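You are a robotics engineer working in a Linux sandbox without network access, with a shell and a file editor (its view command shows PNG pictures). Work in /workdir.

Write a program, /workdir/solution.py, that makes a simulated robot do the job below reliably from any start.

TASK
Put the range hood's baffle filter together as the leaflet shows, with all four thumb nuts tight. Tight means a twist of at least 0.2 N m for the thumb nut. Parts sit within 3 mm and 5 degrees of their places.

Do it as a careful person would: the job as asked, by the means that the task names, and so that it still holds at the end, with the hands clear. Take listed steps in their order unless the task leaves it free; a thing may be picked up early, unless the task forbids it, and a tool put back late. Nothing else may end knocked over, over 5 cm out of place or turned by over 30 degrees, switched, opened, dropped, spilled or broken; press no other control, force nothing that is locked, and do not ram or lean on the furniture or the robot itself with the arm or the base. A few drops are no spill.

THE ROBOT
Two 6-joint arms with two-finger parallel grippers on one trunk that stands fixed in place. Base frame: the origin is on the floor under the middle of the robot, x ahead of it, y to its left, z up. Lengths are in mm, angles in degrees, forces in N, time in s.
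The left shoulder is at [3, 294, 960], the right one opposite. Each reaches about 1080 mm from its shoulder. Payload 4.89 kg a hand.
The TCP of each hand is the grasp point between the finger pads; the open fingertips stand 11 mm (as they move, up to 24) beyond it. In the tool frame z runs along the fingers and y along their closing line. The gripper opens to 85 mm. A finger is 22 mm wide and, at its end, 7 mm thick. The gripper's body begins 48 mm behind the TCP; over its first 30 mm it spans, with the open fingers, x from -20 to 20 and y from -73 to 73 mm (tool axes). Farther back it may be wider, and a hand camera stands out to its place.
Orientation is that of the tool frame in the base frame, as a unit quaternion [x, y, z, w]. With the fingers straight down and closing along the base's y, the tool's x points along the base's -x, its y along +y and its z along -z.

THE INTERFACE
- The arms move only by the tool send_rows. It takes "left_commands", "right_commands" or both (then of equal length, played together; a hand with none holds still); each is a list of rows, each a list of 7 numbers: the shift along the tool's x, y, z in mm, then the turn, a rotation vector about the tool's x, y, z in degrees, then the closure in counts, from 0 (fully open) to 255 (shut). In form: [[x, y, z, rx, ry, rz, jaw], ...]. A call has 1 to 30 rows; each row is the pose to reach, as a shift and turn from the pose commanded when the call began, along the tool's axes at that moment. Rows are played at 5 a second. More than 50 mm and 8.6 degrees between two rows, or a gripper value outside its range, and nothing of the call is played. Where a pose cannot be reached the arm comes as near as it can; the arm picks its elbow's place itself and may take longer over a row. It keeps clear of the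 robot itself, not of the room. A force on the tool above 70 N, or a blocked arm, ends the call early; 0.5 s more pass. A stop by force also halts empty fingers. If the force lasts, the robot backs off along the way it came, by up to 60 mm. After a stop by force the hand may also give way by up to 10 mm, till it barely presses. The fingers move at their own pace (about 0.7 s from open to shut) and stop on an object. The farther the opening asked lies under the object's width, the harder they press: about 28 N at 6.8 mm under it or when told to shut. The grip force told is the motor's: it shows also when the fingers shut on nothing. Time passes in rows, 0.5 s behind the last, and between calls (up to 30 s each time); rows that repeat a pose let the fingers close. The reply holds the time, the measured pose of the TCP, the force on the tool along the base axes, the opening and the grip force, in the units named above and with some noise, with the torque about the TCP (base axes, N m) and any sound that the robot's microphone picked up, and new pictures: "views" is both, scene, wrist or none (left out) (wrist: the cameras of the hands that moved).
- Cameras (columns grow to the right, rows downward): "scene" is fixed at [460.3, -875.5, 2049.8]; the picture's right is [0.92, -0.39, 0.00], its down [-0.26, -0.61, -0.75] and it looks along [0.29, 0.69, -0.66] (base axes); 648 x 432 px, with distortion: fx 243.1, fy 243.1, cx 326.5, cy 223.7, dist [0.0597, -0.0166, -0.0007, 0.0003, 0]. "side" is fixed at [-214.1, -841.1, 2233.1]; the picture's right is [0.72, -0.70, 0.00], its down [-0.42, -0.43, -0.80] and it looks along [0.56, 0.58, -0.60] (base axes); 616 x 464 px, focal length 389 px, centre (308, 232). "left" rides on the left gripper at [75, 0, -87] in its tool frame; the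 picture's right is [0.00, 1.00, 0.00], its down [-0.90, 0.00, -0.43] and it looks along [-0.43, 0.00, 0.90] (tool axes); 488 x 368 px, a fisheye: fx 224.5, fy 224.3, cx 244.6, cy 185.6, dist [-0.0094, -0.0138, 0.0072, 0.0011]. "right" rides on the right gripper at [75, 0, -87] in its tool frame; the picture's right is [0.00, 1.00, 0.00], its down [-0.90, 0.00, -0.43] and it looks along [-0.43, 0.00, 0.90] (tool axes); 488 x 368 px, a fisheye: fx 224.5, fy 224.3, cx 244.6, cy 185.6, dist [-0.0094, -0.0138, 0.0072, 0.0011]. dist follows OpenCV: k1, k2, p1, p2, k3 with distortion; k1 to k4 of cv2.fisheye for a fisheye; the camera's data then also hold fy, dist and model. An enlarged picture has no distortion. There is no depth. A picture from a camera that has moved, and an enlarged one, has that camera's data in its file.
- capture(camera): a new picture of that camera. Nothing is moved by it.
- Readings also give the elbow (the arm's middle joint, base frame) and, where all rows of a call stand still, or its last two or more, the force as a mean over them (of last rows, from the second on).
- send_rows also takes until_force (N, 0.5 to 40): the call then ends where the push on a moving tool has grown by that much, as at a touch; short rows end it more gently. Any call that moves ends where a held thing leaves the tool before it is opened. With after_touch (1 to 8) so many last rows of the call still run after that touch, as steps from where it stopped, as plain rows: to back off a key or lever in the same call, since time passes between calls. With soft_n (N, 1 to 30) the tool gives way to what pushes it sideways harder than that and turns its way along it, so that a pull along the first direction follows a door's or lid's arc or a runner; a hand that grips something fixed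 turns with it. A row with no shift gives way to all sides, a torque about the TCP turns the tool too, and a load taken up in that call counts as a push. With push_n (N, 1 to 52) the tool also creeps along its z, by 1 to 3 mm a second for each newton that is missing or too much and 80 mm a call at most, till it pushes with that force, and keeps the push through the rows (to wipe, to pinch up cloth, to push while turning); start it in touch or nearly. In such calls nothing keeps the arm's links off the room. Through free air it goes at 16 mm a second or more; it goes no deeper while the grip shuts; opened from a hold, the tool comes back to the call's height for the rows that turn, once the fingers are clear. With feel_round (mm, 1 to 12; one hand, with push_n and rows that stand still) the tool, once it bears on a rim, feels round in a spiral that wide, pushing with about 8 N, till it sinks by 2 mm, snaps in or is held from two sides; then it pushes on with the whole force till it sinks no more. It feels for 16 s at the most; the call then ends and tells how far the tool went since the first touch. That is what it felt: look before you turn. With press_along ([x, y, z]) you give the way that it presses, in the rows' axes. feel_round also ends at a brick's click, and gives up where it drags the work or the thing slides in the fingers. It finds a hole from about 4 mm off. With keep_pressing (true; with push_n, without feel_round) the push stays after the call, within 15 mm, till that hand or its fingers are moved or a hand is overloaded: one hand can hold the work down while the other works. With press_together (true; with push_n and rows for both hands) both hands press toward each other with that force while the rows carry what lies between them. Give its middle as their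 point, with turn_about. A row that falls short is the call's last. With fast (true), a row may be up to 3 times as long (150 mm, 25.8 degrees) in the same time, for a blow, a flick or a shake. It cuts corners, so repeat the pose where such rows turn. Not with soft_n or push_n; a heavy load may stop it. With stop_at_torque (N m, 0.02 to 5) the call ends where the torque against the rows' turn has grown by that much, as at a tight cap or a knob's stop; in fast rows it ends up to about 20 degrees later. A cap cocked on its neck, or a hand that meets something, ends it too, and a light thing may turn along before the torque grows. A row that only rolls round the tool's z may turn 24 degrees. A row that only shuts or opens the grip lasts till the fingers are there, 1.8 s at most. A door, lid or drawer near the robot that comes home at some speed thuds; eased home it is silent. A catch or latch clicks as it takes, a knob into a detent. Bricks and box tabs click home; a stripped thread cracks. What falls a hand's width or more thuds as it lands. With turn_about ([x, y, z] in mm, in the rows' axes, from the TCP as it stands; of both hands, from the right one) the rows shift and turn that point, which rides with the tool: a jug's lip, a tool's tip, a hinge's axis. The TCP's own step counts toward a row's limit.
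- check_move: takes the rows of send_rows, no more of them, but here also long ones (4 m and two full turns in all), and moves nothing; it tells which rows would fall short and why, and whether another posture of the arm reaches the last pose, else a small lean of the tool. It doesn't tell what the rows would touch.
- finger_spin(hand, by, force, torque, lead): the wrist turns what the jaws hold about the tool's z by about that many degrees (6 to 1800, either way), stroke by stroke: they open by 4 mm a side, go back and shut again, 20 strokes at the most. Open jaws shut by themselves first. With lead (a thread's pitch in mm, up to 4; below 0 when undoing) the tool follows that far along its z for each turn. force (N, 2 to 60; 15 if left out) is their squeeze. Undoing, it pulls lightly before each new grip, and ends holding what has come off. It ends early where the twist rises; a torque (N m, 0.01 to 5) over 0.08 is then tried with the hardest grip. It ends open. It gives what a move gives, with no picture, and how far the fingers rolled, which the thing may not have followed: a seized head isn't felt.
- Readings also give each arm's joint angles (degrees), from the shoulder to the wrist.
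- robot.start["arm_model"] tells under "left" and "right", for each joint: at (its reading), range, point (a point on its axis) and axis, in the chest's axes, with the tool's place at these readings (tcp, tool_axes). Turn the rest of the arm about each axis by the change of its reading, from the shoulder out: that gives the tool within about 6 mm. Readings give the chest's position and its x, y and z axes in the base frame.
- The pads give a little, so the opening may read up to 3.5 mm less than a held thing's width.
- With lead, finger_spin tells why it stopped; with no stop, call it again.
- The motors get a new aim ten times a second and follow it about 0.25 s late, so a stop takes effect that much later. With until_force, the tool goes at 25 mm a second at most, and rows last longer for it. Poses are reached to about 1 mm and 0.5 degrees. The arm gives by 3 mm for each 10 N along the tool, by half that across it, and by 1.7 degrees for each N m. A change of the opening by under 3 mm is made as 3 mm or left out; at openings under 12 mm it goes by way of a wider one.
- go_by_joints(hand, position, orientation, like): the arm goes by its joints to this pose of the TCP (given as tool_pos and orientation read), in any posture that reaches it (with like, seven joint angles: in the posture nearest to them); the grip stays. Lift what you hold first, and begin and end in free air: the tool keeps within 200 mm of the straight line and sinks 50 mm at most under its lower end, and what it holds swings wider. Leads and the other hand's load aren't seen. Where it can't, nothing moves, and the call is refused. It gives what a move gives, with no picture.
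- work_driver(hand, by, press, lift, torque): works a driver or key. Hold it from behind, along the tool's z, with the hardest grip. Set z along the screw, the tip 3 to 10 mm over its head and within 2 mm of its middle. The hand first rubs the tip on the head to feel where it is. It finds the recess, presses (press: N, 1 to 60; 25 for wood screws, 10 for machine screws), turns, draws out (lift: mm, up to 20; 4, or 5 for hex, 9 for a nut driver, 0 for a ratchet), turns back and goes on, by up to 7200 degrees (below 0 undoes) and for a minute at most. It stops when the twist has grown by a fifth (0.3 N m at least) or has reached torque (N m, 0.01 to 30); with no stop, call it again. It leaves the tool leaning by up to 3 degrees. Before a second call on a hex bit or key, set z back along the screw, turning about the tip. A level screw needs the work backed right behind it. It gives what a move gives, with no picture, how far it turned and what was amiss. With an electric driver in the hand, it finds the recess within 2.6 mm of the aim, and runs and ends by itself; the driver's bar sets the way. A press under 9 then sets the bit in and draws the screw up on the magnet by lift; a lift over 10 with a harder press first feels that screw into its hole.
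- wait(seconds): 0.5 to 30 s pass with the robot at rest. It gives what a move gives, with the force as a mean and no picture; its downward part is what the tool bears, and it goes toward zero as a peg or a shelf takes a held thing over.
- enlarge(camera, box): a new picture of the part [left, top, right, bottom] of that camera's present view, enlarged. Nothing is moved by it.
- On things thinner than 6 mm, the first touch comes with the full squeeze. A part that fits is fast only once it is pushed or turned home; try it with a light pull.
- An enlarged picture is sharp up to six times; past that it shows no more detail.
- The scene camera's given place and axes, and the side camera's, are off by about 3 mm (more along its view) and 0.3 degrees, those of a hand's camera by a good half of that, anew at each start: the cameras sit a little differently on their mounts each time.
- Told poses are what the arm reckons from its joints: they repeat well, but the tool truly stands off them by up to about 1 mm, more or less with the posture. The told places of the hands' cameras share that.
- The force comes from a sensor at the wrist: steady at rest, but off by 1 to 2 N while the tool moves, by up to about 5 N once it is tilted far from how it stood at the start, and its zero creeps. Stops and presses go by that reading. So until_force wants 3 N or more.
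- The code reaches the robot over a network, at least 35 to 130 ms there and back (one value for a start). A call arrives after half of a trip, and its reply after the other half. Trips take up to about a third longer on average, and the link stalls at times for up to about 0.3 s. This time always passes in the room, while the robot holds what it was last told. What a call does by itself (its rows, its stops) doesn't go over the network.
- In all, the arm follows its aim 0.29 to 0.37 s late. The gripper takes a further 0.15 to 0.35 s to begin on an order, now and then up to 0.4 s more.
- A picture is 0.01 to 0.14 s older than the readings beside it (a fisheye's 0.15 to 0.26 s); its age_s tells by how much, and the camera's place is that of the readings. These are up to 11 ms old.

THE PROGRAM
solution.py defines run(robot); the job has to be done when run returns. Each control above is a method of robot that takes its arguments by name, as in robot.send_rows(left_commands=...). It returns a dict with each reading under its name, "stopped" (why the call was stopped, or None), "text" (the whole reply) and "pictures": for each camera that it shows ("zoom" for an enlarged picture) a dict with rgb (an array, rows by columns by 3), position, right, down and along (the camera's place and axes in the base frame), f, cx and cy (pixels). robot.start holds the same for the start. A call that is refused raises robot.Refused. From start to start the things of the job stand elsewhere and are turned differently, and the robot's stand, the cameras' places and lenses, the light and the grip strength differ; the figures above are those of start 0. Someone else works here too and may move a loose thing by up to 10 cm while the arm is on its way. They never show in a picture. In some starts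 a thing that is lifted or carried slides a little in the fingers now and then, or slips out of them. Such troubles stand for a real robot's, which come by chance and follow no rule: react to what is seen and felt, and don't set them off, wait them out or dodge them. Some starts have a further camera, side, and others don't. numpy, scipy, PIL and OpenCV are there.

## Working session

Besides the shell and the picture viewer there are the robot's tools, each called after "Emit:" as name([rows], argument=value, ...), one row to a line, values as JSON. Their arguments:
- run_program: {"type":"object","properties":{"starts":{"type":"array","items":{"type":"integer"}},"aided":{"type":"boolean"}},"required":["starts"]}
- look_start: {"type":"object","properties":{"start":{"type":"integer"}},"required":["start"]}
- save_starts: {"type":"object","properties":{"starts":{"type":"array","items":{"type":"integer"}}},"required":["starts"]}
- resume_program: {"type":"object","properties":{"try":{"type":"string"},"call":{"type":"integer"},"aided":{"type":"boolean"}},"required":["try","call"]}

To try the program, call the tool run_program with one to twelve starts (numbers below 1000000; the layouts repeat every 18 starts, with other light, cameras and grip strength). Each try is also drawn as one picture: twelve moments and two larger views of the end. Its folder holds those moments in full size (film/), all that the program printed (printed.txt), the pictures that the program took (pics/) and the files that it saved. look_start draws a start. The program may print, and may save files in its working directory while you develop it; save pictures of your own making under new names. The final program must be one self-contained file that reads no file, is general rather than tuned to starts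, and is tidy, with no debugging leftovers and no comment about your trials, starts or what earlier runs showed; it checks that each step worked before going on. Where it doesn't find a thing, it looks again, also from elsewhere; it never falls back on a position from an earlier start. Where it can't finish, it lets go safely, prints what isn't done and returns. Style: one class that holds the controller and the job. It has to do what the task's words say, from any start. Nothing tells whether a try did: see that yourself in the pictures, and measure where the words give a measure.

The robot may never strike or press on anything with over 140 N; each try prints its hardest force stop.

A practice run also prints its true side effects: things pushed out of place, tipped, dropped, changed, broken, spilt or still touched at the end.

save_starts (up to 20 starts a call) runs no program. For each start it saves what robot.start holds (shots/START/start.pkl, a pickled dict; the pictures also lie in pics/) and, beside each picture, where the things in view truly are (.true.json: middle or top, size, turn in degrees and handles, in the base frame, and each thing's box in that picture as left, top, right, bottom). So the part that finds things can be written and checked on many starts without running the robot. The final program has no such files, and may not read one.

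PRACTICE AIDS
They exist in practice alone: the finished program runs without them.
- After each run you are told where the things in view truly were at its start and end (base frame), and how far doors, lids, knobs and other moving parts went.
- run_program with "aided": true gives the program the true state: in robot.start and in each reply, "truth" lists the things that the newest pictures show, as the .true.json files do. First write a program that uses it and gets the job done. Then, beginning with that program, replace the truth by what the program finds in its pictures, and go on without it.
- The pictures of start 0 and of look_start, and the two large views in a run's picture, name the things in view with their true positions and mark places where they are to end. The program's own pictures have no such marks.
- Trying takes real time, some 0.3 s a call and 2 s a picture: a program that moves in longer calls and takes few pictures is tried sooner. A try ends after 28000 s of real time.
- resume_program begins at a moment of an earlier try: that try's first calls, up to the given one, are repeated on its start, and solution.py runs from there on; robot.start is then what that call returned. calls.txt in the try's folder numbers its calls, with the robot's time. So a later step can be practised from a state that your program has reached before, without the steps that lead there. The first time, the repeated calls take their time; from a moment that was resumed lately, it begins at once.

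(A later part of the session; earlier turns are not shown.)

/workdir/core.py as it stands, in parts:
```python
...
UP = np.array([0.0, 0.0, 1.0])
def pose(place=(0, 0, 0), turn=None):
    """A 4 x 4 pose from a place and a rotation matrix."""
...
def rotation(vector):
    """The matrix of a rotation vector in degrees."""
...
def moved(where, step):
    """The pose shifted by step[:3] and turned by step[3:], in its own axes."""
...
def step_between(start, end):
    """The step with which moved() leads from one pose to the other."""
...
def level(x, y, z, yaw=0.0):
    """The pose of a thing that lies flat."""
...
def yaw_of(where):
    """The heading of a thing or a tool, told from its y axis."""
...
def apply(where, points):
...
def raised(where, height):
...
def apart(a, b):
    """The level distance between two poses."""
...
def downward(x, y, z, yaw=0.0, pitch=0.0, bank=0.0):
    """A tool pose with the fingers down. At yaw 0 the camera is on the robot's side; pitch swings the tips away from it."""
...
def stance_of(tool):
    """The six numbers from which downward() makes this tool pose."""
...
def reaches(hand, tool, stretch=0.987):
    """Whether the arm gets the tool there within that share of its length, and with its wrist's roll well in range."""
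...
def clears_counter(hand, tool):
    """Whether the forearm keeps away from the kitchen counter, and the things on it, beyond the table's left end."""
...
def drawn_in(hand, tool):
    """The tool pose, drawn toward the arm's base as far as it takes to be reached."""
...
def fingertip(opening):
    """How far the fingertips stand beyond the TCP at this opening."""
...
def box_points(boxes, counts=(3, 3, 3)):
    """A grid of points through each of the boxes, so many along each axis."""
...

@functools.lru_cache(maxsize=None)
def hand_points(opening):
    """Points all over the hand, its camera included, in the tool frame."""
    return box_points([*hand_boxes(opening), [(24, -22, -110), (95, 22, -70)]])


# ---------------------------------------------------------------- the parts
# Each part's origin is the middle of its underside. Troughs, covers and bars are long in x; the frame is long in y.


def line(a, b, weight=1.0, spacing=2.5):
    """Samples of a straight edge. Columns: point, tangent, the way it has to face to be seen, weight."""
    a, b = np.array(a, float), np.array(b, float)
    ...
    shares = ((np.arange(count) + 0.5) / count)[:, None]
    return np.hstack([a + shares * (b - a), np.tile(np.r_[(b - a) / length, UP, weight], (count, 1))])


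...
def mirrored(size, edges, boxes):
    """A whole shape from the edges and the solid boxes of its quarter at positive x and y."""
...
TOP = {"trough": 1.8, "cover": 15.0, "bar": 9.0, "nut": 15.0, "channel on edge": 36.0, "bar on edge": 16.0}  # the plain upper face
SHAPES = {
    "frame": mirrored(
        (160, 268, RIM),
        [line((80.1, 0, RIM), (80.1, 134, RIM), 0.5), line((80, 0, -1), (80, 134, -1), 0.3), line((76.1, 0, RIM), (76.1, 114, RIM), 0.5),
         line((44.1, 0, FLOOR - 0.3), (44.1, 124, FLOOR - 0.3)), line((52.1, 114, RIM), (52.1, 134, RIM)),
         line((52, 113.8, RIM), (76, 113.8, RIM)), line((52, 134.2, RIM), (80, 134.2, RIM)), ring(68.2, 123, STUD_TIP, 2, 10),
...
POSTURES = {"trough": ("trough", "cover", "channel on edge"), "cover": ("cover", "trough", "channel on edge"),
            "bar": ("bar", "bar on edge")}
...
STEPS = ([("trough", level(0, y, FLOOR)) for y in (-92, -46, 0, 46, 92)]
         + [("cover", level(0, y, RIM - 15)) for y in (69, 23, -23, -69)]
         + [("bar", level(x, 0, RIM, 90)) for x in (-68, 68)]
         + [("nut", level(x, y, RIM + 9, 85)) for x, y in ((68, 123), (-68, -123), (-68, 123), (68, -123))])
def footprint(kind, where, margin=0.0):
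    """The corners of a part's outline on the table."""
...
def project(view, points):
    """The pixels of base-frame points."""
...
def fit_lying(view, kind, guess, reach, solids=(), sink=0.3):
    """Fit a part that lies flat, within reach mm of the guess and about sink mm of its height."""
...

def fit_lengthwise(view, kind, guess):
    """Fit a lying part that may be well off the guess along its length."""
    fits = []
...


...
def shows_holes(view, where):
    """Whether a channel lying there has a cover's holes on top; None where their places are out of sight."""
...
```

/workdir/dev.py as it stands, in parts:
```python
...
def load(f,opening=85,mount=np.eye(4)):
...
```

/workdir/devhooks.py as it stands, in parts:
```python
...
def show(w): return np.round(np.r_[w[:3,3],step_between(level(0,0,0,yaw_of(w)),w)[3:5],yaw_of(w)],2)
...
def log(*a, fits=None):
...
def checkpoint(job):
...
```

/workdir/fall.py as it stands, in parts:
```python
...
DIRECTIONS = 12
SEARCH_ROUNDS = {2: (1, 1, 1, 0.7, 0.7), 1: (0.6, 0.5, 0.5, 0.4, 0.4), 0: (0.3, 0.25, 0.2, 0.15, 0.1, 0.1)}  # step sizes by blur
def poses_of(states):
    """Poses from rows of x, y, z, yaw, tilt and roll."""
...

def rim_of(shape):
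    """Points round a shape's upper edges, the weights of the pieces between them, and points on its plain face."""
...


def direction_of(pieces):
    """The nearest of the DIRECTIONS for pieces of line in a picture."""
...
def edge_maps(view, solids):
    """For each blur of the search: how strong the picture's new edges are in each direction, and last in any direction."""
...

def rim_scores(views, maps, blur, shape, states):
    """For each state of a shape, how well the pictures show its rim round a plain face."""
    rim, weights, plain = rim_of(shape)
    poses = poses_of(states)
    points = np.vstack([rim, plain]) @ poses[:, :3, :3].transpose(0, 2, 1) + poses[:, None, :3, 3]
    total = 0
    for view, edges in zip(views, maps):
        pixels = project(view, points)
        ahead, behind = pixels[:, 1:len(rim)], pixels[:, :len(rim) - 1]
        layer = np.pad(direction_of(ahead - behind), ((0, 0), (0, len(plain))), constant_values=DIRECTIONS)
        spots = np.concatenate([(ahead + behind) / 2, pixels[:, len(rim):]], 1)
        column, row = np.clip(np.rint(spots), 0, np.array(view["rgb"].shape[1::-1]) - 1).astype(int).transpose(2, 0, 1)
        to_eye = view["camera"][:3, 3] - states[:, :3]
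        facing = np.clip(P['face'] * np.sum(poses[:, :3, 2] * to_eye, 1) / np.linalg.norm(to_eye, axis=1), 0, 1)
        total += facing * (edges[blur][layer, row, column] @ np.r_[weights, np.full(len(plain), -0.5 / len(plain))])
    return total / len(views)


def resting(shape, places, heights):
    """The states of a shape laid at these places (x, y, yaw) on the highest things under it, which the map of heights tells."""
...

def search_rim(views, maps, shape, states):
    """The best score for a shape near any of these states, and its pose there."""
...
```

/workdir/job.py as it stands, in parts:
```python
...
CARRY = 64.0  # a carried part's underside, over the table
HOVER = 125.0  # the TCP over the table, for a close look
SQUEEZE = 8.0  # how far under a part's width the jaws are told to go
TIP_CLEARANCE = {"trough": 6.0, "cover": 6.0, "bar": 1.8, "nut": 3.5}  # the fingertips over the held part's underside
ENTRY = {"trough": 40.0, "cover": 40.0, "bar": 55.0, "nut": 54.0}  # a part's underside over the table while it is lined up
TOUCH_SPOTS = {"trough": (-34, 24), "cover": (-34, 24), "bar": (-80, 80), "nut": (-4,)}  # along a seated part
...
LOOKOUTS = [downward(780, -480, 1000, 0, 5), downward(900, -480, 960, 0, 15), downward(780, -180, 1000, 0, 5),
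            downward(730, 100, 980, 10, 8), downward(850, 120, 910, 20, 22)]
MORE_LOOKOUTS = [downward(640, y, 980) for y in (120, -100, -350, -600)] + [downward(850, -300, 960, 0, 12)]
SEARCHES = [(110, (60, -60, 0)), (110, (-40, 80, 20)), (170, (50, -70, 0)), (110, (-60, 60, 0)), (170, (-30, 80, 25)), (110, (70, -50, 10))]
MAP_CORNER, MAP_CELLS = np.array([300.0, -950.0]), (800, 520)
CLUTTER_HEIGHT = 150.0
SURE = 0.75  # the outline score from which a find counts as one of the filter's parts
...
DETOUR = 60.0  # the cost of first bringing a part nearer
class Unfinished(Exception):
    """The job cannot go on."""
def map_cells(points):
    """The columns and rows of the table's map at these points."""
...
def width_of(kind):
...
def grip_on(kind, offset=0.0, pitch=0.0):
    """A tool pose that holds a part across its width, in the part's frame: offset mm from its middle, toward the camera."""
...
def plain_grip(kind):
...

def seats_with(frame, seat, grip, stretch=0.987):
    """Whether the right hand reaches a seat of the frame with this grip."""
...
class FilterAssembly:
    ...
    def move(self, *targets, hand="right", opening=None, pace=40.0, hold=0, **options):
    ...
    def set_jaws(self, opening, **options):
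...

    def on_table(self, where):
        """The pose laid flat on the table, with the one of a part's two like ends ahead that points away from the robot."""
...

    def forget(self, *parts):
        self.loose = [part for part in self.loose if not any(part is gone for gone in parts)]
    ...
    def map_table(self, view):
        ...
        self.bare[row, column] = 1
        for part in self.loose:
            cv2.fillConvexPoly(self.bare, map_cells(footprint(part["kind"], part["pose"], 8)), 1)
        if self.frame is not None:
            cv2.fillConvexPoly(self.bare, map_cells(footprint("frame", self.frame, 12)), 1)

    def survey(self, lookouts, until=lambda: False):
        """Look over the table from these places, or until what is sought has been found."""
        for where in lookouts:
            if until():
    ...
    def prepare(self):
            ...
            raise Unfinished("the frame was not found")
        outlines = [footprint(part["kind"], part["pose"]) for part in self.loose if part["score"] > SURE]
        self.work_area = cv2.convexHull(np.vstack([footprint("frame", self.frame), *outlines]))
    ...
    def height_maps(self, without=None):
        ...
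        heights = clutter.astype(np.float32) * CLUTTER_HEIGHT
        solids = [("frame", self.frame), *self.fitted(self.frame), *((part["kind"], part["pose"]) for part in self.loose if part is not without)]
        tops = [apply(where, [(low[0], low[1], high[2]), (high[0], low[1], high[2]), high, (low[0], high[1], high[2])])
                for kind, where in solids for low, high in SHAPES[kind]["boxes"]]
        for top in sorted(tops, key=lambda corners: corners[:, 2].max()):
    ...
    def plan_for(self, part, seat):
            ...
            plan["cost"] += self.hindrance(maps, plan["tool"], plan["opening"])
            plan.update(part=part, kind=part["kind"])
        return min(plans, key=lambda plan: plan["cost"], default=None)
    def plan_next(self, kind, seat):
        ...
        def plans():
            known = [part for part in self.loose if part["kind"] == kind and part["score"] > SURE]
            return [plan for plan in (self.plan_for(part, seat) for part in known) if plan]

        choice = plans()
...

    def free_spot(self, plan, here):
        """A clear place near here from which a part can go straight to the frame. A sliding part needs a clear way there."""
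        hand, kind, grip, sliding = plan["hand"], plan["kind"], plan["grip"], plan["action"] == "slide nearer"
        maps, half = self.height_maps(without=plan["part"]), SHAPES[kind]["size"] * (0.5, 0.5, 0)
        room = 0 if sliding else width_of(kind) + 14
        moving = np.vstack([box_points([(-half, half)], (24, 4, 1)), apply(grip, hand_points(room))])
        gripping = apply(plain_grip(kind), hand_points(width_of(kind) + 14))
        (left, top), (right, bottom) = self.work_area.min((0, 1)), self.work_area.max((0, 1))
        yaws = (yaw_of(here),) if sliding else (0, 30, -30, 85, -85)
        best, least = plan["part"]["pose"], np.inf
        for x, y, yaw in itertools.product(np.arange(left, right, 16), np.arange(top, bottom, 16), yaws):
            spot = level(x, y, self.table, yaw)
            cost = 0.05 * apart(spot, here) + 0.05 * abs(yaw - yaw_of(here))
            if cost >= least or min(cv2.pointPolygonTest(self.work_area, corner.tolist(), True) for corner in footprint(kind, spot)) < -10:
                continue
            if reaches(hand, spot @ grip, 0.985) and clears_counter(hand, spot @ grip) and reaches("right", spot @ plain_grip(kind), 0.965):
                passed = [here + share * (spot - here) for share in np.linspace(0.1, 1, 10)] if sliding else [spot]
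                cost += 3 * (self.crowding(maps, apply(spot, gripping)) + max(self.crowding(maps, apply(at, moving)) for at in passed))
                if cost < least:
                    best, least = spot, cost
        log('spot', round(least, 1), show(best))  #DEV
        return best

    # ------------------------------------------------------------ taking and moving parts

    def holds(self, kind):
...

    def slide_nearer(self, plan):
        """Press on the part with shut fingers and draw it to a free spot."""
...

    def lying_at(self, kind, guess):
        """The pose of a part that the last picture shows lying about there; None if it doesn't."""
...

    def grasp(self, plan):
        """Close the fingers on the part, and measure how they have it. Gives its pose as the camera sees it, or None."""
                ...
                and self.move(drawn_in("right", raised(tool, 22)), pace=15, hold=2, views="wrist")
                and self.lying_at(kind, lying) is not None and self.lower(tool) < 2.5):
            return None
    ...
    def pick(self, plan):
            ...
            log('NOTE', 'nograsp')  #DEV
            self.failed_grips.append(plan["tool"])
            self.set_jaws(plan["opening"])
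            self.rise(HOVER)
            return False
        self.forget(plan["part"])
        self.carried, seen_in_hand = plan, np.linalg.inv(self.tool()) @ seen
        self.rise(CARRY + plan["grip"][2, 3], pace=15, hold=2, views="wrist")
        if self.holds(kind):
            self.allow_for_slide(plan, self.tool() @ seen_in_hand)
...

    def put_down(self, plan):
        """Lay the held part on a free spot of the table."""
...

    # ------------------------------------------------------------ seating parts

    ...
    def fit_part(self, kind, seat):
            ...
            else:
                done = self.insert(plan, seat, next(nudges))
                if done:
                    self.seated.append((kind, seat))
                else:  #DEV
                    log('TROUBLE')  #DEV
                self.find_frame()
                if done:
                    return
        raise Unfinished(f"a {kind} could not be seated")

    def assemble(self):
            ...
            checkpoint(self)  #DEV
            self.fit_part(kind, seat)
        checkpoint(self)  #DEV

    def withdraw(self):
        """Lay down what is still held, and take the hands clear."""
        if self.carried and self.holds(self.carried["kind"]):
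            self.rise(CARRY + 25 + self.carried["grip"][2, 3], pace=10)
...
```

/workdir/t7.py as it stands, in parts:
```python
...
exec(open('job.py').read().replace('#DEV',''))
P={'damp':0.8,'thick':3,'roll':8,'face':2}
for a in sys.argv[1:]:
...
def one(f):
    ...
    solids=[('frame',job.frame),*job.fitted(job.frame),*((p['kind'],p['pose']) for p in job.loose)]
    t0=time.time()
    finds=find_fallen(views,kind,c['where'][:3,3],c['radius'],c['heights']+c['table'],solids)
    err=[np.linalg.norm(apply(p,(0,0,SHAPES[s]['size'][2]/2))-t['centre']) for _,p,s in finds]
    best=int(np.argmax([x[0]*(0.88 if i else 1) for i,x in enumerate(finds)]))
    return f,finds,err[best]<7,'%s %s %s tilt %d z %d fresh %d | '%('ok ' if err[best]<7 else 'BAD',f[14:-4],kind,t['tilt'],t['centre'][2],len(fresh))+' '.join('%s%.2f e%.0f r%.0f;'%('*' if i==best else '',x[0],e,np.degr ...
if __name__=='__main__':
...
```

```bash
cd /workdir && cp fall.py old/fall_027a.py && python3 - <<'E'
s=open('core.py').read()
s=s.replace('''def line(a, b, weight=1.0, spacing=2.5):''','''def line(a, b, weight=1.0, spacing=2.5, facing=UP):''').replace("np.r_[(b - a) / length, UP, weight]","np.r_[(b - a) / length, facing, weight]")
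open('core.py','w').write(s)
s=open('fall.py').read()
a=s.index('def rim_of'); b=s.index('def direction_of')
s=s[:a]+'''@functools.lru_cache(maxsize=None)
def rim_of(shape):
    """A few samples of a shape's outer edges, and points on its plain face. An open channel shows the feet of both walls."""
    length, width, height = SHAPES[shape]["size"] * (0.5, 0.5, 1)
    face = TOP[shape]
    edges = mirrored(SHAPES[shape]["size"], [
        line((0, width, height), (length, width, height), 1, length / 5), line((length, 0, face), (length, width, face), P['end'], width),
        line((0, width, 0), (length, width, 0), P['foot'], length / 3, UP if face < height else (0, 1, 0))], np.zeros((0, 2, 3)))["edges"]
    return edges, np.array([(x * (length - 6), y * width, face) for x in (-1, -0.85, -0.3, 0, 0.3, 0.85, 1) for y in (-0.45, 0.45)])


'''+s[b:]
a=s.index('def rim_scores'); b=s.index('def resting')
s=s[:a]+'''def rim_scores(views, maps, blur, shape, states):
    """For each state of a shape, how well the pictures show its edges round a plain face."""
    edges, plain = rim_of(shape)
    turns, count, total = poses_of(states)[:, :3, :3], len(edges), 0
    points = np.vstack([edges[:, :3] + edges[:, 3:6], edges[:, :3], plain]) @ turns.transpose(0, 2, 1) + states[:, None, :3]
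    for view, layers in zip(views, maps):
        ahead, pixels = np.split(project(view, points), [count], axis=1)
        layer = np.pad(direction_of(ahead - pixels[:, :count]), ((0, 0), (0, len(plain))), constant_values=DIRECTIONS)
        column, row = np.clip(np.rint(pixels), 0, np.array(view["rgb"].shape[1::-1]) - 1).astype(int).transpose(2, 0, 1)
        on_edges, on_face = np.split(layers[blur][layer, row, column], [count], axis=1)
        eye = np.einsum("nij,ni->nj", turns, view["camera"][:3, 3] - states[:, :3])
        weights = edges[:, 9] * (eye @ edges[:, 6:9].T > np.sum(edges[:, :3] * edges[:, 6:9], 1) + P['gap'])
        match = np.sum((on_edges - P['base']) * weights, 1) / edges[:, 9].sum() + P['base'] - 0.5 * on_face.mean(1)
        total += match * np.clip(P['face'] * eye[:, 2] / np.linalg.norm(eye, axis=1), 0, 1)
    return total / len(views)


'''+s[b:]
open('fall.py','w').write(s)
s=open('t7.py').read()
s=s.replace("'damp':0.8","'damp':0.5,'end':1.7,'foot':0.8,'gap':20,'base':0.3").replace("0.88 if i","0.92 if i")
open('t7.py','w').write(s)
E
time python3 t7.py all > t7b.txt; cat t7b.txt | cut -c1-120 | sed 's/trough/t/;s/cover/c/;s/tilt //;s/fresh /f/;s/case//' 
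```

```text
ok  36/019 t 0 z 747 f1 | *0.39 e3 r3; 0.35 e6 r1; 0.22 e25 r3; 16s
ok  36/026 t 9 z 765 f0 | *0.36 e2 r-1; 0.31 e7 r0; 0.23 e19 r6; 16s
ok  36/036 t 9 z 764 f1 | *0.35 e1 r-2; 0.32 e11 r-19; 0.24 e23 r13; 16s
ok  36/051 t 8 z 763 f0 | *0.26 e4 r0; 0.24 e10 r21; 0.16 e23 r-11; 16s
ok  36/066 t 0 z 747 f1 | *0.34 e1 r-1; 0.29 e6 r8; 0.24 e22 r-5; 17s
ok  36/090 c 7 z 770 f0 | *0.39 e1 r4; 0.30 e11 r9; 0.28 e13 r11; 17s
ok  36/105 c 4 z 770 f0 | *0.39 e2 r-5; 0.32 e6 r2; 0.21 e14 r5; 17s
ok  36/132 c 0 z 747 f1 | *0.43 e1 r4; 0.37 e8 r-3; 0.29 e16 r4; 16s
ok  36/146 bar 0 z 744 f1 | *0.39 e1 r-1; 0.29 e3 r-6; 11s
ok  36/152 bar 90 z 748 f1 | 0.22 e4 r-37; *0.30 e1 r1; 11s
ok  36/161 bar 180 z 744 f1 | *0.36 e1 r2; 0.27 e4 r7; 12s
ok  37/020 t 180 z 747 f1 | 0.44 e10 r8; *0.51 e2 r7; 0.35 e13 r2; 17s
ok  39/014 t 0 z 747 f1 | *0.38 e2 r-0; 0.33 e5 r6; 0.23 e21 r-3; 17s
ok  39/021 t 20 z 776 f0 | *0.33 e1 r-21; 0.27 e4 r-20; 0.23 e19 r3; 17s
ok  39/036 t 90 z 776 f0 | 0.18 e34 r-20; 0.22 e9 r-17; *0.40 e1 r-1; 17s
ok  40/015 t 20 z 772 f0 | *0.47 e2 r-2; 0.40 e9 r-11; 0.29 e21 r9; 17s
ok  40/030 t 16 z 752 f1 | *0.39 e1 r-14; 0.34 e5 r-14; 0.27 e25 r-4; 18s
ok  40/051 t 53 z 759 f0 | 0.29 e2 r-54; 0.25 e8 r-26; *0.36 e2 r35; 19s
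ok  43/015 t 8 z 763 f0 | *0.28 e4 r-1; 0.25 e10 r20; 0.16 e22 r-9; 18s
ok  43/088 t 0 z 747 f1 | *0.35 e2 r4; 0.32 e5 r-7; 0.24 e21 r10; 17s
ok  44/019 t 0 z 747 f1 | *0.40 e1 r-5; 0.36 e5 r0; 0.27 e20 r-0; 16s
BAD 44/026 t 44 z 777 f0 | 0.21 e12 r13; *0.24 e11 r11; 0.16 e91 r15; 17s
ok  44/041 t 9 z 764 f0 | *0.33 e1 r-5; 0.30 e4 r-8; 0.20 e21 r0; 16s
ok  44/068 c 10 z 768 f0 | *0.48 e1 r2; 0.39 e9 r2; 0.30 e11 r16; 17s
ok  44/083 c 4 z 773 f0 | *0.42 e1 r-3; 0.38 e6 r-2; 0.30 e17 r8; 17s
ok  44/108 bar 180 z 744 f1 | *0.40 e1 r-4; 0.33 e3 r-0; 12s
ok  46/020 t 13 z 770 f0 | *0.30 e1 r13; 0.28 e8 r12; 0.22 e21 r-4; 17s
ok  46/046 t 0 z 747 f1 | *0.40 e1 r-6; 0.38 e6 r4; 0.26 e24 r-10; 17s
ok  46/061 c 7 z 769 f0 | *0.46 e1 r-0; 0.36 e11 r5; 0.31 e12 r10; 16s
ok  46/076 c 4 z 771 f0 | *0.44 e2 r1; 0.38 e7 r7; 0.31 e14 r3; 16s
ok  46/091 c 15 z 752 f1 | *0.45 e1 r7; 0.41 e7 r16; 0.31 e17 r7; 17s
ok  46/106 c 3 z 771 f0 | *0.38 e1 r-1; 0.33 e10 r8; 0.27 e14 r2; 16s
ok  46/126 bar 0 z 744 f1 | *0.38 e1 r1; 0.31 e3 r1; 10s
ok  47/015 t 25 z 773 f0 | *0.38 e2 r-19; 0.34 e6 r-13; 0.29 e20 r-0; 15s
ok  47/035 t 25 z 770 f1 | *0.36 e1 r19; 0.31 e11 r39; 0.27 e27 r6; 16s
ok  47/050 t 0 z 747 f1 | *0.41 e2 r-2; 0.37 e5 r-8; 0.28 e18 r-0; 16s
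ok  47/068 t 0 z 747 f1 | *0.42 e3 r-7; 0.37 e4 r5; 0.29 e20 r-4; 16s
ok  47/080 c 29 z 763 f0 | *0.34 e2 r-30; 0.25 e9 r-1; 0.20 e10 r-11; 16s
ok  47/095 c 19 z 772 f0 | *0.50 e2 r-14; 0.40 e13 r-15; 0.34 e13 r-15; 16s
ok  47/110 c 180 z 747 f1 | 0.36 e5 r-1; *0.40 e2 r3; 0.27 e20 r-15; 16s
ok  48/015 t 17 z 769 f0 | *0.39 e2 r1; 0.31 e11 r-8; 0.25 e22 r-2; 17s
ok  48/018 t 17 z 769 f0 | *0.40 e0 r-5; 0.34 e6 r-2; 0.21 e7 r-7; 16s
ok  50/015 t 25 z 772 f1 | *0.30 e3 r-20; 0.25 e7 r-18; 0.21 e20 r-10; 17s
ok  51/015 t 23 z 772 f0 | *0.38 e1 r18; 0.33 e7 r17; 0.28 e22 r-1; 16s
ok  51/032 t 14 z 767 f0 | *0.35 e1 r6; 0.29 e7 r13; 0.20 e23 r2; 16s
ok  51/064 c 151 z 775 f0 | 0.27 e5 r-25; *0.30 e1 r-26; 0.23 e23 r-7; 16s
ok  52/015 t 10 z 775 f0 | *0.42 e2 r1; 0.36 e6 r3; 0.29 e23 r-6; 17s
ok  52/030 t 10 z 777 f0 | *0.36 e4 r-8; 0.31 e8 r-17; 0.24 e16 r-11; 17s
ok  52/045 t 9 z 764 f0 | *0.32 e4 r-1; 0.27 e3 r-4; 0.20 e21 r5; 16s
ok  52/059 t 0 z 747 f1 | *0.42 e3 r0; 0.39 e3 r-1; 0.28 e19 r12; 16s
ok  52/066 t 90 z 775 f0 | 0.15 e31 r-7; 0.22 e23 r-23; *0.41 e3 r-1; 15s
50 of 51
real	7m58.255s
user	15m1.597s
sys	0m29.905s
```

```bash
cd /workdir && cp t7.pkl t7b.pkl && python3 - <<'E'
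s=open('t7.py').read()
s=s.replace("    t0=time.time()\n","""    t0=time.time()
    if 'false' in sys.argv:
        r=[r for r in pickle.load(open('t7b.pkl','rb')) if r[0]==f][0]; _,p,sh=max(r[1],key=lambda x:x[0])
        if 'edge' not in sh: solids.append((sh,p))
""")
open('t7.py','w').write(s)
E
time python3 t7.py all false only36/ only44/ only46/ only47/case0 > t7c.txt; cat t7c.txt | cut -c1-120 | sed 's/trough/t/;s/cover/c/;s/tilt //;s/fresh /f/;s/case//' 
```

```text
BAD 36/019 t 0 z 747 f1 | 0.21 e106 r-12; *0.23 e107 r-22; 0.14 e60 r4; 18s
BAD 36/026 t 9 z 765 f0 | *0.18 e126 r-2; 0.17 e106 r-23; 0.15 e128 r-4; 17s
BAD 36/036 t 9 z 764 f1 | *0.17 e129 r-0; 0.17 e155 r-4; 0.14 e140 r-18; 17s
BAD 36/051 t 8 z 763 f0 | *0.18 e143 r-7; 0.18 e146 r-24; 0.14 e109 r-9; 18s
BAD 36/066 t 0 z 747 f1 | *0.18 e114 r-4; 0.20 e115 r-13; 0.16 e120 r-1; 17s
ok  36/090 c 7 z 770 f0 | *0.22 e1 r7; 0.17 e117 r-9; 0.16 e118 r-3; 17s
ok  36/105 c 4 z 770 f0 | *0.23 e3 r-1; 0.17 e11 r0; 0.12 e106 r15; 18s
ok  36/132 c 0 z 747 f1 | *0.19 e1 r-3; 0.16 e12 r1; 0.14 e112 r3; 17s
BAD 36/146 bar 0 z 744 f1 | *0.19 e110 r-20; 0.15 e60 r-9; 12s
ok  36/152 bar 90 z 748 f1 | 0.22 e4 r-37; *0.30 e1 r1; 13s
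BAD 36/161 bar 180 z 744 f1 | *0.17 e31 r-4; 0.18 e33 r2; 12s
BAD 44/019 t 0 z 747 f1 | *0.21 e120 r7; 0.23 e123 r22; 0.18 e109 r-6; 17s
BAD 44/026 t 44 z 777 f0 | *0.18 e115 r-2; 0.18 e118 r-20; 0.14 e92 r13; 18s
BAD 44/041 t 9 z 764 f0 | 0.15 e7 r1; *0.18 e119 r25; 0.15 e113 r25; 17s
ok  44/068 c 10 z 768 f0 | *0.23 e1 r1; 0.19 e9 r2; 0.13 e87 r19; 17s
ok  44/083 c 4 z 773 f0 | *0.26 e3 r-1; 0.21 e10 r5; 0.14 e109 r-4; 17s
BAD 44/108 bar 180 z 744 f1 | *0.22 e102 r-4; 0.19 e99 r4; 12s
BAD 46/020 t 13 z 770 f0 | *0.20 e144 r9; 0.18 e145 r21; 0.16 e115 r6; 17s
ok  46/046 t 0 z 747 f1 | *0.15 e2 r-2; 0.16 e7 r-18; 0.13 e95 r-8; 17s
ok  46/061 c 7 z 769 f0 | *0.22 e1 r0; 0.16 e11 r6; 0.14 e125 r7; 17s
ok  46/076 c 4 z 771 f0 | *0.22 e1 r1; 0.19 e8 r5; 0.15 e11 r14; 17s
ok  46/091 c 15 z 752 f1 | *0.22 e1 r18; 0.19 e8 r14; 0.16 e20 r-3; 17s
ok  46/106 c 3 z 771 f0 | *0.24 e1 r-1; 0.20 e9 r7; 0.15 e13 r5; 17s
BAD 46/126 bar 0 z 744 f1 | *0.13 e75 r-2; 0.14 e77 r1; 12s
BAD 47/015 t 25 z 773 f0 | *0.19 e94 r2; 0.20 e93 r-12; 0.17 e19 r-1; 17s
BAD 47/035 t 25 z 770 f1 | 0.12 e78 r-7; *0.16 e103 r24; 0.15 e20 r-10; 17s
BAD 47/050 t 0 z 747 f1 | *0.19 e8 r17; 0.18 e124 r6; 0.16 e20 r1; 17s
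BAD 47/068 t 0 z 747 f1 | 0.18 e3 r-16; *0.20 e16 r-16; 0.18 e23 r-1; 17s
BAD 47/080 c 29 z 763 f0 | *0.21 e108 r-20; 0.22 e107 r-5; 0.13 e148 r21; 17s
ok  47/095 c 19 z 772 f0 | *0.26 e2 r-15; 0.21 e12 r-6; 0.15 e87 r-31; 17s
12 of 30
real	4m45.205s
user	8m59.097s
sys	0m17.240s
```

```bash
cd /workdir && python3 - <<'E'
s=open('fall.py').read()
for k,v in {'thick':'3','damp':'0.5','end':'1.7','foot':'0.8','gap':'20','base':'0.3','face':'2','roll':'8'}.items(): s=s.replace(f"P['{k}']",v)
a=s.index('def search_rim')
s=s[:a]+'''def search_rim(views, maps, shape, states, table, known):
    """The best score for a shape near any of these states, above the table and at none of the known places; and its pose there."""
    scores = np.concatenate([rim_scores(views, maps, max(SEARCH_ROUNDS), shape, some) for some in np.array_split(states, 40)])
    states = states[np.argsort(-scores)[:3000]]
    states = states[np.sort(np.unique(np.rint(states[:, [0, 1, 3]] / 9), axis=0, return_index=True)[1])[:150]]
    chance = np.random.default_rng(0)
    for blur, sizes in SEARCH_ROUNDS.items():
        for size in sizes:
            steps = chance.normal(size=(len(states), 60, 6)) * (chance.random((len(states), 60, 6)) < 0.6)
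            steps[:, 0] = 0
            trials = states[:, None] + steps * (3, 3, 5, 2, 4, 8) * size
            sag = np.abs(np.sin(np.radians(trials[..., 4:]))) @ SHAPES[shape]["size"][:2] / 2
            trials[..., 2] = np.maximum(trials[..., 2], table + sag - 2)
            scores = rim_scores(views, maps, blur, shape, trials.reshape(-1, 6)).reshape(len(states), -1)
            scores -= np.any(np.linalg.norm(trials[:, :, None, :3] - known, axis=-1) < 7, axis=-1)
            states, scores = trials[np.arange(len(states)), scores.argmax(1)], scores.max(1)
    return scores.max(), poses_of(states)[scores.argmax()]


def find_fallen(views, kind, middle, radius, table, heights, solids):
    """The shape and the pose of a part that rests within radius of the middle and is none of the solids; or twice None."""
    offsets = np.arange(-radius, radius + 1, 4.0)
    places = np.stack(np.meshgrid(offsets, offsets, np.arange(-90, 90, 3.0)), -1).reshape(-1, 3)
    places = places[np.hypot(*places[:, :2].T) <= radius] + (*middle[:2], 0)
    maps = [edge_maps(view, solids) for view in views]
    known = np.array([where[:3, 3] for other, where in solids if other in POSTURES[kind]]).reshape(-1, 3)
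    finds = {shape: search_rim(views, maps, shape, resting(shape, places, table + heights), table, known) for shape in POSTURES[kind]}
    shape = max(finds, key=lambda name: finds[name][0])
    log('  fallen', show(finds[shape][1]), [round(find[0], 2) for find in finds.values()], shape.replace(' ', '_'), round(finds[shape][0], 2))  #DEV
    return (shape, finds[shape][1]) if finds[shape][0] > 0.235 else (None, None)
'''
open('fall.py','w').write(s)

s=open('job.py').read()
def rep(a,b,n=1):
    global s
    assert s.count(a)==n,(a,s.count(a))
    s=s.replace(a,b)
def between(a,b,new):
    global s
    i=s.index(a); j=s.index(b,i); s=s[:i]+new+s[j:]
rep('''TIP_CLEARANCE = {"trough": 6.0, "cover": 6.0, "bar": 1.8, "nut": 3.5}  # the fingertips over the held part's underside
''','''TIP_CLEARANCE = {"trough": 6.0, "cover": 6.0, "bar": 1.8, "nut": 3.5,  # the fingertips over the held part's underside
                 "channel on edge": 22.0, "bar on edge": 9.0}
''')
between('SEARCHES = ','MAP_CORNER','''# The rounds of looking for a fallen part: how far round its likely place, and the hand's headings for three pictures.
SEARCHES = [(110, (60, -60, 0)), (110, (-40, 80, 20)), (170, (50, -70, 0)), (110, (-60, 60, 0)), (170, (-30, 80, 25))] * 2
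''')
rep('''def seats_with(frame''','''def laying(kind, shape, grip):
    """The tool poses that lay down a part held in this shape, in its frame as it then lies.

    A part on edge is leant over until it falls flat. One that is upside down is stood on its far end, just
    past upright, and let down on its other face; meanwhile it pivots between the fingers.
    """
    length, width, height = SHAPES[shape]["size"]
    if shape == kind:
        return [grip]
    if height > width:
        return [pose((0, height / 2, 0), rotation([42, 0, 0])) @ pose((0, width / 2, 0)) @ grip]
    pads = apply(grip, (4, 0, fingertip(width) - 5))
    return [pose((-length / 2, 0, 0), rotation([0, turn, 0])) @ pose(pads - (length / 2, 0, height), rotation([0, -pivot, 0]))
            @ pose(-pads) @ grip for turn, pivot in np.linspace((103, 0), (174, 108), 13)]


def seats_with(frame''')
rep('''            plan.update(part=part, kind=part["kind"])''','''            plan.update(part=part, kind=part["kind"], shape=part["kind"])''')
rep('''            known = [part for part in self.loose if part["kind"] == kind and part["score"] > SURE]
            return [plan for plan in (self.plan_for(part, seat) for part in known) if plan]
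''','''            return [plan for plan in (self.plan_for(part, seat) for part in self.known(kind)) if plan]
''')
rep('''    def forget(self, *parts):''','''    def known(self, *kinds):
        return [part for part in self.loose if part["kind"] in kinds and part["score"] > SURE]

    def remember(self, kind, where):
        self.loose.append({"kind": kind, "pose": self.on_table(where), "score": SURE + 0.05, "view": None})
        return self.loose[-1]

    def forget(self, *parts):''')
rep('''        outlines = [footprint(part["kind"], part["pose"]) for part in self.loose if part["score"] > SURE]''','''        outlines = [footprint(part["kind"], part["pose"]) for part in self.known(*SHAPES)]''')
between('    def free_spot','    # ------------------------------------------------------------ taking','''    def free_spot(self, plan, here):
        """A clear place near here from which a part can go straight to the frame. A sliding part needs a clear way there."""
        hand, kind, sliding = plan["hand"], plan["kind"], plan["action"] == "slide nearer"
        maps, half = self.height_maps(without=plan["part"]), SHAPES[kind]["size"] * (0.5, 0.5, 0)
        tools, room = laying(kind, plan["shape"], plan["grip"])[::4], 0 if sliding else width_of(plan["shape"]) + 14
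        moving = np.vstack([box_points([(-half, half)], (24, 4, 1)), *(apply(tool, hand_points(room)) for tool in tools)])
        gripping = apply(plain_grip(kind), hand_points(width_of(kind) + 14))
        (left, top), (right, bottom) = self.work_area.min((0, 1)), self.work_area.max((0, 1))
        yaws = (yaw_of(here),) if sliding else (0, 30, -30, 85, -85)
        best, least = plan["part"]["pose"], np.inf
        for x, y, yaw in itertools.product(np.arange(left, right, 16), np.arange(top, bottom, 16), yaws):
            spot = level(x, y, self.table, yaw)
            cost = 0.05 * apart(spot, here) + 0.05 * abs(yaw - yaw_of(here))
            if cost >= least or self.on_frame(kind, spot) or not reaches("right", spot @ plain_grip(kind), 0.965):
                continue
            inside = all(cv2.pointPolygonTest(self.work_area, corner.tolist(), True) > -10 for corner in footprint(kind, spot))
            if inside and all(reaches(hand, spot @ tool, 0.985) and clears_counter(hand, spot @ tool) for tool in tools):
                passed = [here + share * (spot - here) for share in np.linspace(0.1, 1, 10)] if sliding else [spot]
                cost += 3 * (self.crowding(maps, apply(spot, gripping)) + max(self.crowding(maps, apply(at, moving)) for at in passed))
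                if cost < least:
                    best, least = spot, cost
        log('spot', round(least, 1), show(best))  #DEV
        return best

''')
between('        for part in self.loose:\n            if part["view"] is view','    def slide_nearer','''        for part in self.loose:
            if part["view"] is view and part["kind"] == old["kind"] and apart(part["pose"], old["pose"]) < 40:
                part["score"] = max(part["score"], old["score"])
                return self.plan_for(part, seat)
        seen = lying_at(view, old["kind"], old["pose"])  # close beside other things, a part has no outline of its own
        return None if seen is None else self.plan_for(self.remember(old["kind"], seen), seat)

''')
between('    def lying_at','    def grasp','')
rep('self.lying_at(kind, lying)','lying_at(self.view(), kind, lying)',2)
rep('''            self.failed_grips.append(plan["tool"])
            self.set_jaws(plan["opening"])
            self.rise(HOVER)
            return False
''','''            self.failed_grips.append(plan["tool"])
            self.set_jaws(plan["opening"])
            self.rise(HOVER)
            if sum(apart(failed, plan["tool"]) < 30 for failed in self.failed_grips) > 2:
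                self.forget(plan["part"])
                self.recover(plan, plan["part"]["pose"])
            return False
''')
between('    def put_down','    # ------------------------------------------------------------ seating','''    def lay_down(self, plan):
        """Lay the held part on a free spot of the table. Gives that spot; None if the part was lost on the way."""
        first, *others = laying(plan["kind"], plan["shape"], plan["grip"])
        for _ in range(3):
            spot = self.free_spot(plan, self.on_table(self.held_at(plan)))
            self.travel(drawn_in("right", raised(spot @ first, CARRY)), pace=30)
            if not self.holds(plan["shape"]):
                return None
            excess = self.lower(raised(spot @ first, 30), raised(spot @ first, -12), pace=3, force=5) - 12
            if excess < 10:
                break
            cv2.fillConvexPoly(self.bare, map_cells(footprint(plan["kind"], spot)), 0)
        if others:
            self.move(*(raised(spot @ tool, excess) for tool in others), pace=6, until_force=20)
        self.carried = None
        self.set_jaws(width_of(plan["shape"]) + 10)
        self.move(drawn_in("right", moved(self.aim["right"], (0, 0, -30, 0, 0, 0))), pace=10)
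        self.rise(HOVER)
        return spot

    def put_down(self, plan):
        spot = self.lay_down(plan)
        if spot is None:
            self.recover(plan, self.held_at(plan))
        else:
            self.remember(plan["kind"], spot)

    # ------------------------------------------------------------ getting a fallen part back

    def recover(self, plan, where):
        """Find a part that came down there or a little way back, and see to it that it lies on the table, right way up."""
        log('NOTE', 'recover')  #DEV
        kind, origin, self.carried = plan["kind"], plan["part"]["pose"], None
        landing = where = pose(where[:3, 3] + (origin - where)[:3, 3] * 40 / max(apart(origin, where), 40))
        wanted, sound = len(self.known(kind)) + 1, list(self.loose)
        self.rise(HOVER)
        if kind == "nut":
            self.take_stock(self.look_from(downward(*where[:2, 3], self.table + 160)))
            return

        def strays():
            return [part for part in self.loose if part["kind"] in POSTURES[kind]
                    and all(apart(part["pose"], old["pose"]) > 6 for old in sound)]

        for radius, turns in SEARCHES:
            views = [self.look_from(level(*where[:2, 3], self.table, turn) @ downward(-20, 0, 60 + radius)) for turn in turns]
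            self.follow_frame(views[-1], reach=8)
            self.take_stock(views[-1])
            hints = [part["pose"] for part in strays() if part["score"] > SURE]
            self.forget(*strays())
            shape, fallen = self.find_fallen(views, kind, where, radius)
            if fallen is None:
                if not hints and radius > SEARCHES[0][0]:
                    self.survey(LOOKOUTS + MORE_LOOKOUTS, until=lambda: any(part["score"] > SURE for part in strays()))
                    hints = [part["pose"] for part in strays() if part["score"] > SURE]
                where = min(hints, key=lambda hint: apart(hint, landing), default=landing)
                continue
            found = "cover" if shape == "cover" and any(shows_holes(view, fallen) for view in views) else kind
            if shape != found or fallen[2, 3] > self.table + 3 or self.on_frame(found, fallen):
                where = self.retrieve(found, shape, fallen)
                continue
            sound.append(self.remember(found, fallen))
            if len(self.known(kind)) >= wanted:
                return
            where = landing
        raise Unfinished(f"a {kind} that slipped from the fingers was not got back")

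    def find_fallen(self, views, kind, where, radius):
        return find_fallen(views, kind, where[:3, 3], radius, self.table, self.height_maps()[1], self.solids())

    def ways_to_retrieve(self, kind, shape, where):
        """Grips on a part in this shape and pose. Held by its end, one that is upside down can be turned over."""
        inverted = shape != kind and shape in POSTURES
        grips = [(grip_on(shape, offset, pitch), shape if inverted else kind, DETOUR * inverted + 0.15 * abs(offset) + 0.3 * pitch)
                 for offset, pitch in itertools.product((0, 22, -22, 44, -44), (0, 10, 20, 30))]
        if inverted:
            grips.append((raised(grip_on(shape, 58, 36), -3), kind, 0))
        for turn, room, (grip, laid_as, cost) in itertools.product((0, 180), (5, 10, 18), grips):
            tool = where @ level(0, 0, 0, turn) @ grip
            if reaches("right", tool):
                yield {"action": "lift nearer", "hand": "right", "kind": laid_as, "shape": shape, "part": {"pose": self.on_table(where)},
                       "tool": tool, "grip": grip, "opening": width_of(shape) + room, "cost": cost - 0.5 * room}

    def retrieve(self, kind, shape, where):
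        """Take a part from where it lies, however tilted, and lay it on the table. Gives the place to look for it next."""
        maps = self.height_maps()
        plan = min(self.ways_to_retrieve(kind, shape, where), default=None,
                   key=lambda plan: plan["cost"] + self.hindrance(maps, plan["tool"], plan["opening"]))
        if plan is None:
            return where
        log('retrieve', plan['kind'], shape, stance_of(plan['tool']).round(1), stance_of(plan['grip']).round(1), plan['opening'], round(self.hindrance(maps, plan["tool"], plan["opening"]), 1))  #DEV
        before = moved(plan["tool"], (0, 0, -30, 0, 0, 0))
        self.travel(drawn_in("right", raised(before, 35)), opening=plan["opening"])
        if self.lower(before, plan["tool"], pace=3) < 6:
            self.set_jaws(width_of(shape) - SQUEEZE)
            if self.holds(shape) and self.rise(HOVER, pace=5, until_force=12):
                self.carried = plan
                spot = self.lay_down(plan)
                return self.held_at(plan) if spot is None else spot
            self.set_jaws(plan["opening"])
        log('NOTE', 'noretrieve')  #DEV
        self.failed_grips.append(plan["tool"])
        self.rise(HOVER, pace=10)
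        return where

''')
rep('''        solids = [("frame", self.frame), *self.fitted(self.frame), *((part["kind"], part["pose"]) for part in self.loose if part is not without)]
''','')
rep('for kind, where in solids for low, high','for kind, where in self.solids(without) for low, high')
rep('''    def on_table(self, where):''','''    def solids(self, without=None):
        """The frame and all parts, as pairs of kind and pose."""
        loose = [(part["kind"], part["pose"]) for part in self.loose if part is not without]
        return [("frame", self.frame), *self.fitted(self.frame), *loose]

    def on_table(self, where):''')
rep('''self.holds(self.carried["kind"])''','''self.holds(self.carried["shape"])''')
rep('''                done = self.insert(plan, seat, next(nudges))
                if done:
                    self.seated.append((kind, seat))
                else:  #DEV
                    log('TROUBLE')  #DEV
                self.find_frame()
                if done:
                    return
''','''XX''')
rep('''            else:
XX''','''            elif self.insert(plan, seat, next(nudges)):
                return
            else:
                log('TROUBLE')  #DEV
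                self.find_frame()
''')
rep('''            self.fit_part(kind, seat)
''','''            self.fit_part(kind, seat)
            self.seated.append((kind, seat))
            self.find_frame()
''')
open('job.py','w').write(s)

s=open('core.py').read()
rep('''def fit_lengthwise(''','''def lying_at(view, kind, guess):
    """The pose of a part that the picture shows lying about there; None if it doesn't."""
    found = fit_lying(view, kind, guess, 4, sink=0.15)
    log('  under', round(found['quality'], 2), round(found['ends'], 2), step_between(guess, found['pose']).round(2), fits=[found])  #DEV
    near = apart(found["pose"], guess) < 5 and abs(step_between(guess, found["pose"])[1]) < 3.5
    return found["pose"] if near and found["quality"] > 0.3 and found["ends"] > 0.25 else None


def fit_lengthwise(''')
open('core.py','w').write(s)
E
cat > x7.py <<'E'
class Flip(FilterAssembly):
    def assemble(self):
        self.prepare(); checkpoint(self)
        for kind,seat in (STEPS[0],STEPS[5]):
            plan=self.close_in(self.plan_next(kind,seat),seat)
            part=plan['part']; self.forget(part)
            other='cover' if kind=='trough' else 'trough'
            where=self.retrieve(other,kind,part['pose'])
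            if kind=='cover': self.seated=self.seated
            self.recover({'kind':kind,'part':{'pose':where}},where)
            log('NOTE','recovered',[(t['name'],t['centre'],t['tilt']) for t in self.reply.get('truth') or [] if t['tilt']>5])
def run(robot): Flip(robot).run()
E
python3 build.py dev - x7.py
```

```text
(no output)
```

Emit:
run_program(starts=[0,1,2], aided=true)

```text
start 0: the program ran to its end; ended at 385 s after 77 calls; force stops 0; side effects: none; picture: runs/027_start0/film.png
truly, at the start (base frame, mm): filter frame middle [856.0, -181.0, 763.0], turned 95.0 degrees; grease trough middle [698.0, -3.0, 747.0], turned -93.0 degrees; grease trough middle [710.0, 62.0, 747.0], turned -92.0 degrees; grease trough middle [720.0, 152.0, 747.0], turned -116.0 degrees; grease trough middle [883.0, 4.0, 747.0], turned -82.0 degrees; grease trough middle [858.0, 134.0, 747.0], turned 165.0 degrees; baffle cover middle [738.0, -364.0, 747.0], turned -91.0 degrees; baffle cover middle [695.0, -428.0, 747.0], turned -85.0 degrees; baffle cover middle [785.0, -562.0, 747.0], turned -81.0 degrees; baffle cover middle [888.0, -428.0, 747.0], turned -95.0 degrees; clamp bar middle [622.0, -185.0, 744.0], turned -89.0 degrees; clamp bar middle [701.0, -177.0, 744.0], turned -83.0 degrees; thumb nut middle [710.0, -486.0, 748.0], turned 149.0 degrees; thumb nut middle [645.0, -546.0, 748.0], turned -91.0 degrees; thumb nut middle [956.0, -596.0, 748.0], turned 23.0 degrees; thumb nut middle [949.0, -513.0, 748.0], turned -76.0 degrees
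truly, at the end (base frame, mm): filter frame middle [856.0, -181.0, 763.0], turned 95.0 degrees; grease trough middle [708.0, -18.0, 747.0], turned -90.0 degrees; grease trough middle [710.0, 62.0, 747.0], turned -92.0 degrees; grease trough middle [720.0, 152.0, 747.0], turned -116.0 degrees; grease trough middle [883.0, 4.0, 747.0], turned -82.0 degrees; grease trough middle [858.0, 134.0, 747.0], turned 165.0 degrees; baffle cover middle [738.0, -364.0, 747.0], turned -91.0 degrees; baffle cover middle [695.0, -428.0, 747.0], turned -85.0 degrees; baffle cover middle [785.0, -562.0, 747.0], turned -81.0 degrees; baffle cover middle [887.0, -429.0, 747.0], turned -175.0 degrees; clamp bar middle [622.0, -185.0, 744.0], turned -89.0 degrees; clamp bar middle [701.0, -177.0, 744.0], turned -83.0 degrees; thumb nut middle [710.0, -486.0, 748.0], turned 149.0 degrees; thumb nut middle [645.0, -546.0, 748.0], turned -91.0 degrees; thumb nut middle [956.0, -596.0, 748.0], turned 23.0 degrees; thumb nut middle [949.0, -513.0, 748.0], turned -76.0 degrees
Not done: 5 x trough, 4 x cover, 2 x bar, 4 x nut still to be fitted.

start 1: the program ran to its end; ended at 845 s after 158 calls; force stops 0; side effects: none; picture: runs/027_start1/film.png
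truly, at the start (base frame, mm): filter frame middle [812.0, -198.0, 763.0], turned -91.0 degrees; grease trough middle [735.0, 6.0, 747.0], turned -91.0 degrees; grease trough middle [714.0, 101.0, 747.0], turned -101.0 degrees; grease trough middle [677.0, 180.0, 747.0], turned -84.0 degrees; grease trough middle [906.0, 176.0, 747.0], turned -75.0 degrees; grease trough middle [905.0, 82.0, 747.0], turned -95.0 degrees; baffle cover middle [694.0, -386.0, 747.0], turned -88.0 degrees; baffle cover middle [753.0, -477.0, 747.0], turned -115.0 degrees; baffle cover middle [908.0, -382.0, 747.0], turned -82.0 degrees; baffle cover middle [920.0, -593.0, 747.0], turned 91.0 degrees; clamp bar middle [606.0, -98.0, 744.0], turned 88.0 degrees; clamp bar middle [693.0, -183.0, 744.0], turned -90.0 degrees; thumb nut middle [713.0, -560.0, 748.0], turned -18.0 degrees; thumb nut middle [649.0, -296.0, 748.0], turned -14.0 degrees; thumb nut middle [1047.0, -470.0, 748.0], turned 70.0 degrees; thumb nut middle [641.0, -575.0, 748.0], turned -21.0 degrees
truly, at the end (base frame, mm): filter frame middle [813.0, -198.0, 763.0], turned -91.0 degrees; grease trough middle [741.0, 13.0, 747.0], turned -90.0 degrees; grease trough middle [714.0, 101.0, 747.0], turned -101.0 degrees; grease trough middle [677.0, 180.0, 747.0], turned -84.0 degrees; grease trough middle [906.0, 176.0, 747.0], turned -75.0 degrees; grease trough middle [905.0, 82.0, 747.0], turned -95.0 degrees; baffle cover middle [694.0, -386.0, 747.0], turned -88.0 degrees; baffle cover middle [753.0, -477.0, 747.0], turned -115.0 degrees; baffle cover middle [886.0, -428.0, 747.0], turned -1.0 degrees; baffle cover middle [920.0, -593.0, 747.0], turned 91.0 degrees; clamp bar middle [606.0, -98.0, 744.0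], turned 88.0 degrees; clamp bar middle [693.0, -183.0, 744.0], turned -90.0 degrees; thumb nut middle [713.0, -560.0, 748.0], turned -18.0 degrees; thumb nut middle [649.0, -296.0, 748.0], turned -14.0 degrees; thumb nut middle [1047.0, -470.0, 748.0], turned 70.0 degrees; thumb nut middle [641.0, -575.0, 748.0], turned -21.0 degrees
Stopped: a cover that slipped from the fingers was not got back
Not done: 5 x trough, 4 x cover, 2 x bar, 4 x nut still to be fitted.

start 2: the program ran to its end; ended at 257 s after 60 calls; force stops 0; side effects: none; picture: runs/027_start2/film.png
truly, at the start (base frame, mm): filter frame middle [886.0, -241.0, 763.0], turned -95.0 degrees; grease trough middle [773.0, -62.0, 747.0], turned -88.0 degrees; grease trough middle [750.0, 40.0, 747.0], turned -107.0 degrees; grease trough middle [858.0, 139.0, 747.0], turned 90.0 degrees; grease trough middle [941.0, -25.0, 747.0], turned -92.0 degrees; grease trough middle [1008.0, 59.0, 747.0], turned 91.0 degrees; baffle cover middle [760.0, -425.0, 747.0], turned -91.0 degrees; baffle cover middle [743.0, -509.0, 747.0], turned -88.0 degrees; baffle cover middle [962.0, -423.0, 747.0], turned -89.0 degrees; baffle cover middle [885.0, -564.0, 747.0], turned -172.0 degrees; clamp bar middle [699.0, -251.0, 744.0], turned -96.0 degrees; clamp bar middle [747.0, -247.0, 744.0], turned -90.0 degrees; thumb nut middle [997.0, -628.0, 748.0], turned 80.0 degrees; thumb nut middle [706.0, -620.0, 748.0], turned -163.0 degrees; thumb nut middle [717.0, -570.0, 748.0], turned -101.0 degrees; thumb nut middle [810.0, -566.0, 748.0], turned -171.0 degrees
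truly, at the end (base frame, mm): filter frame middle [886.0, -241.0, 763.0], turned -95.0 degrees; grease trough middle [701.0, -48.0, 752.0], turned 172.0 degrees; grease trough middle [750.0, 40.0, 747.0], turned -107.0 degrees; grease trough middle [858.0, 139.0, 747.0], turned 90.0 degrees; grease trough middle [941.0, -25.0, 747.0], turned -92.0 degrees; grease trough middle [1008.0, 59.0, 747.0], turned 91.0 degrees; baffle cover middle [760.0, -425.0, 747.0], turned -91.0 degrees; baffle cover middle [743.0, -509.0, 747.0], turned -88.0 degrees; baffle cover middle [962.0, -423.0, 747.0], turned -89.0 degrees; baffle cover middle [885.0, -564.0, 747.0], turned -172.0 degrees; clamp bar middle [699.0, -251.0, 744.0], turned -96.0 degrees; clamp bar middle [747.0, -247.0, 744.0], turned -90.0 degrees; thumb nut middle [997.0, -628.0, 748.0], turned 80.0 degrees; thumb nut middle [706.0, -620.0, 748.0], turned -163.0 degrees; thumb nut middle [717.0, -570.0, 748.0], turned -101.0 degrees; thumb nut middle [810.0, -566.0, 748.0], turned -171.0 degrees
Stopped: row 1 steps farther than a row can; nothing moved
Not done: 5 x trough, 4 x cover, 2 x bar, 4 x nut still to be fitted.
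```

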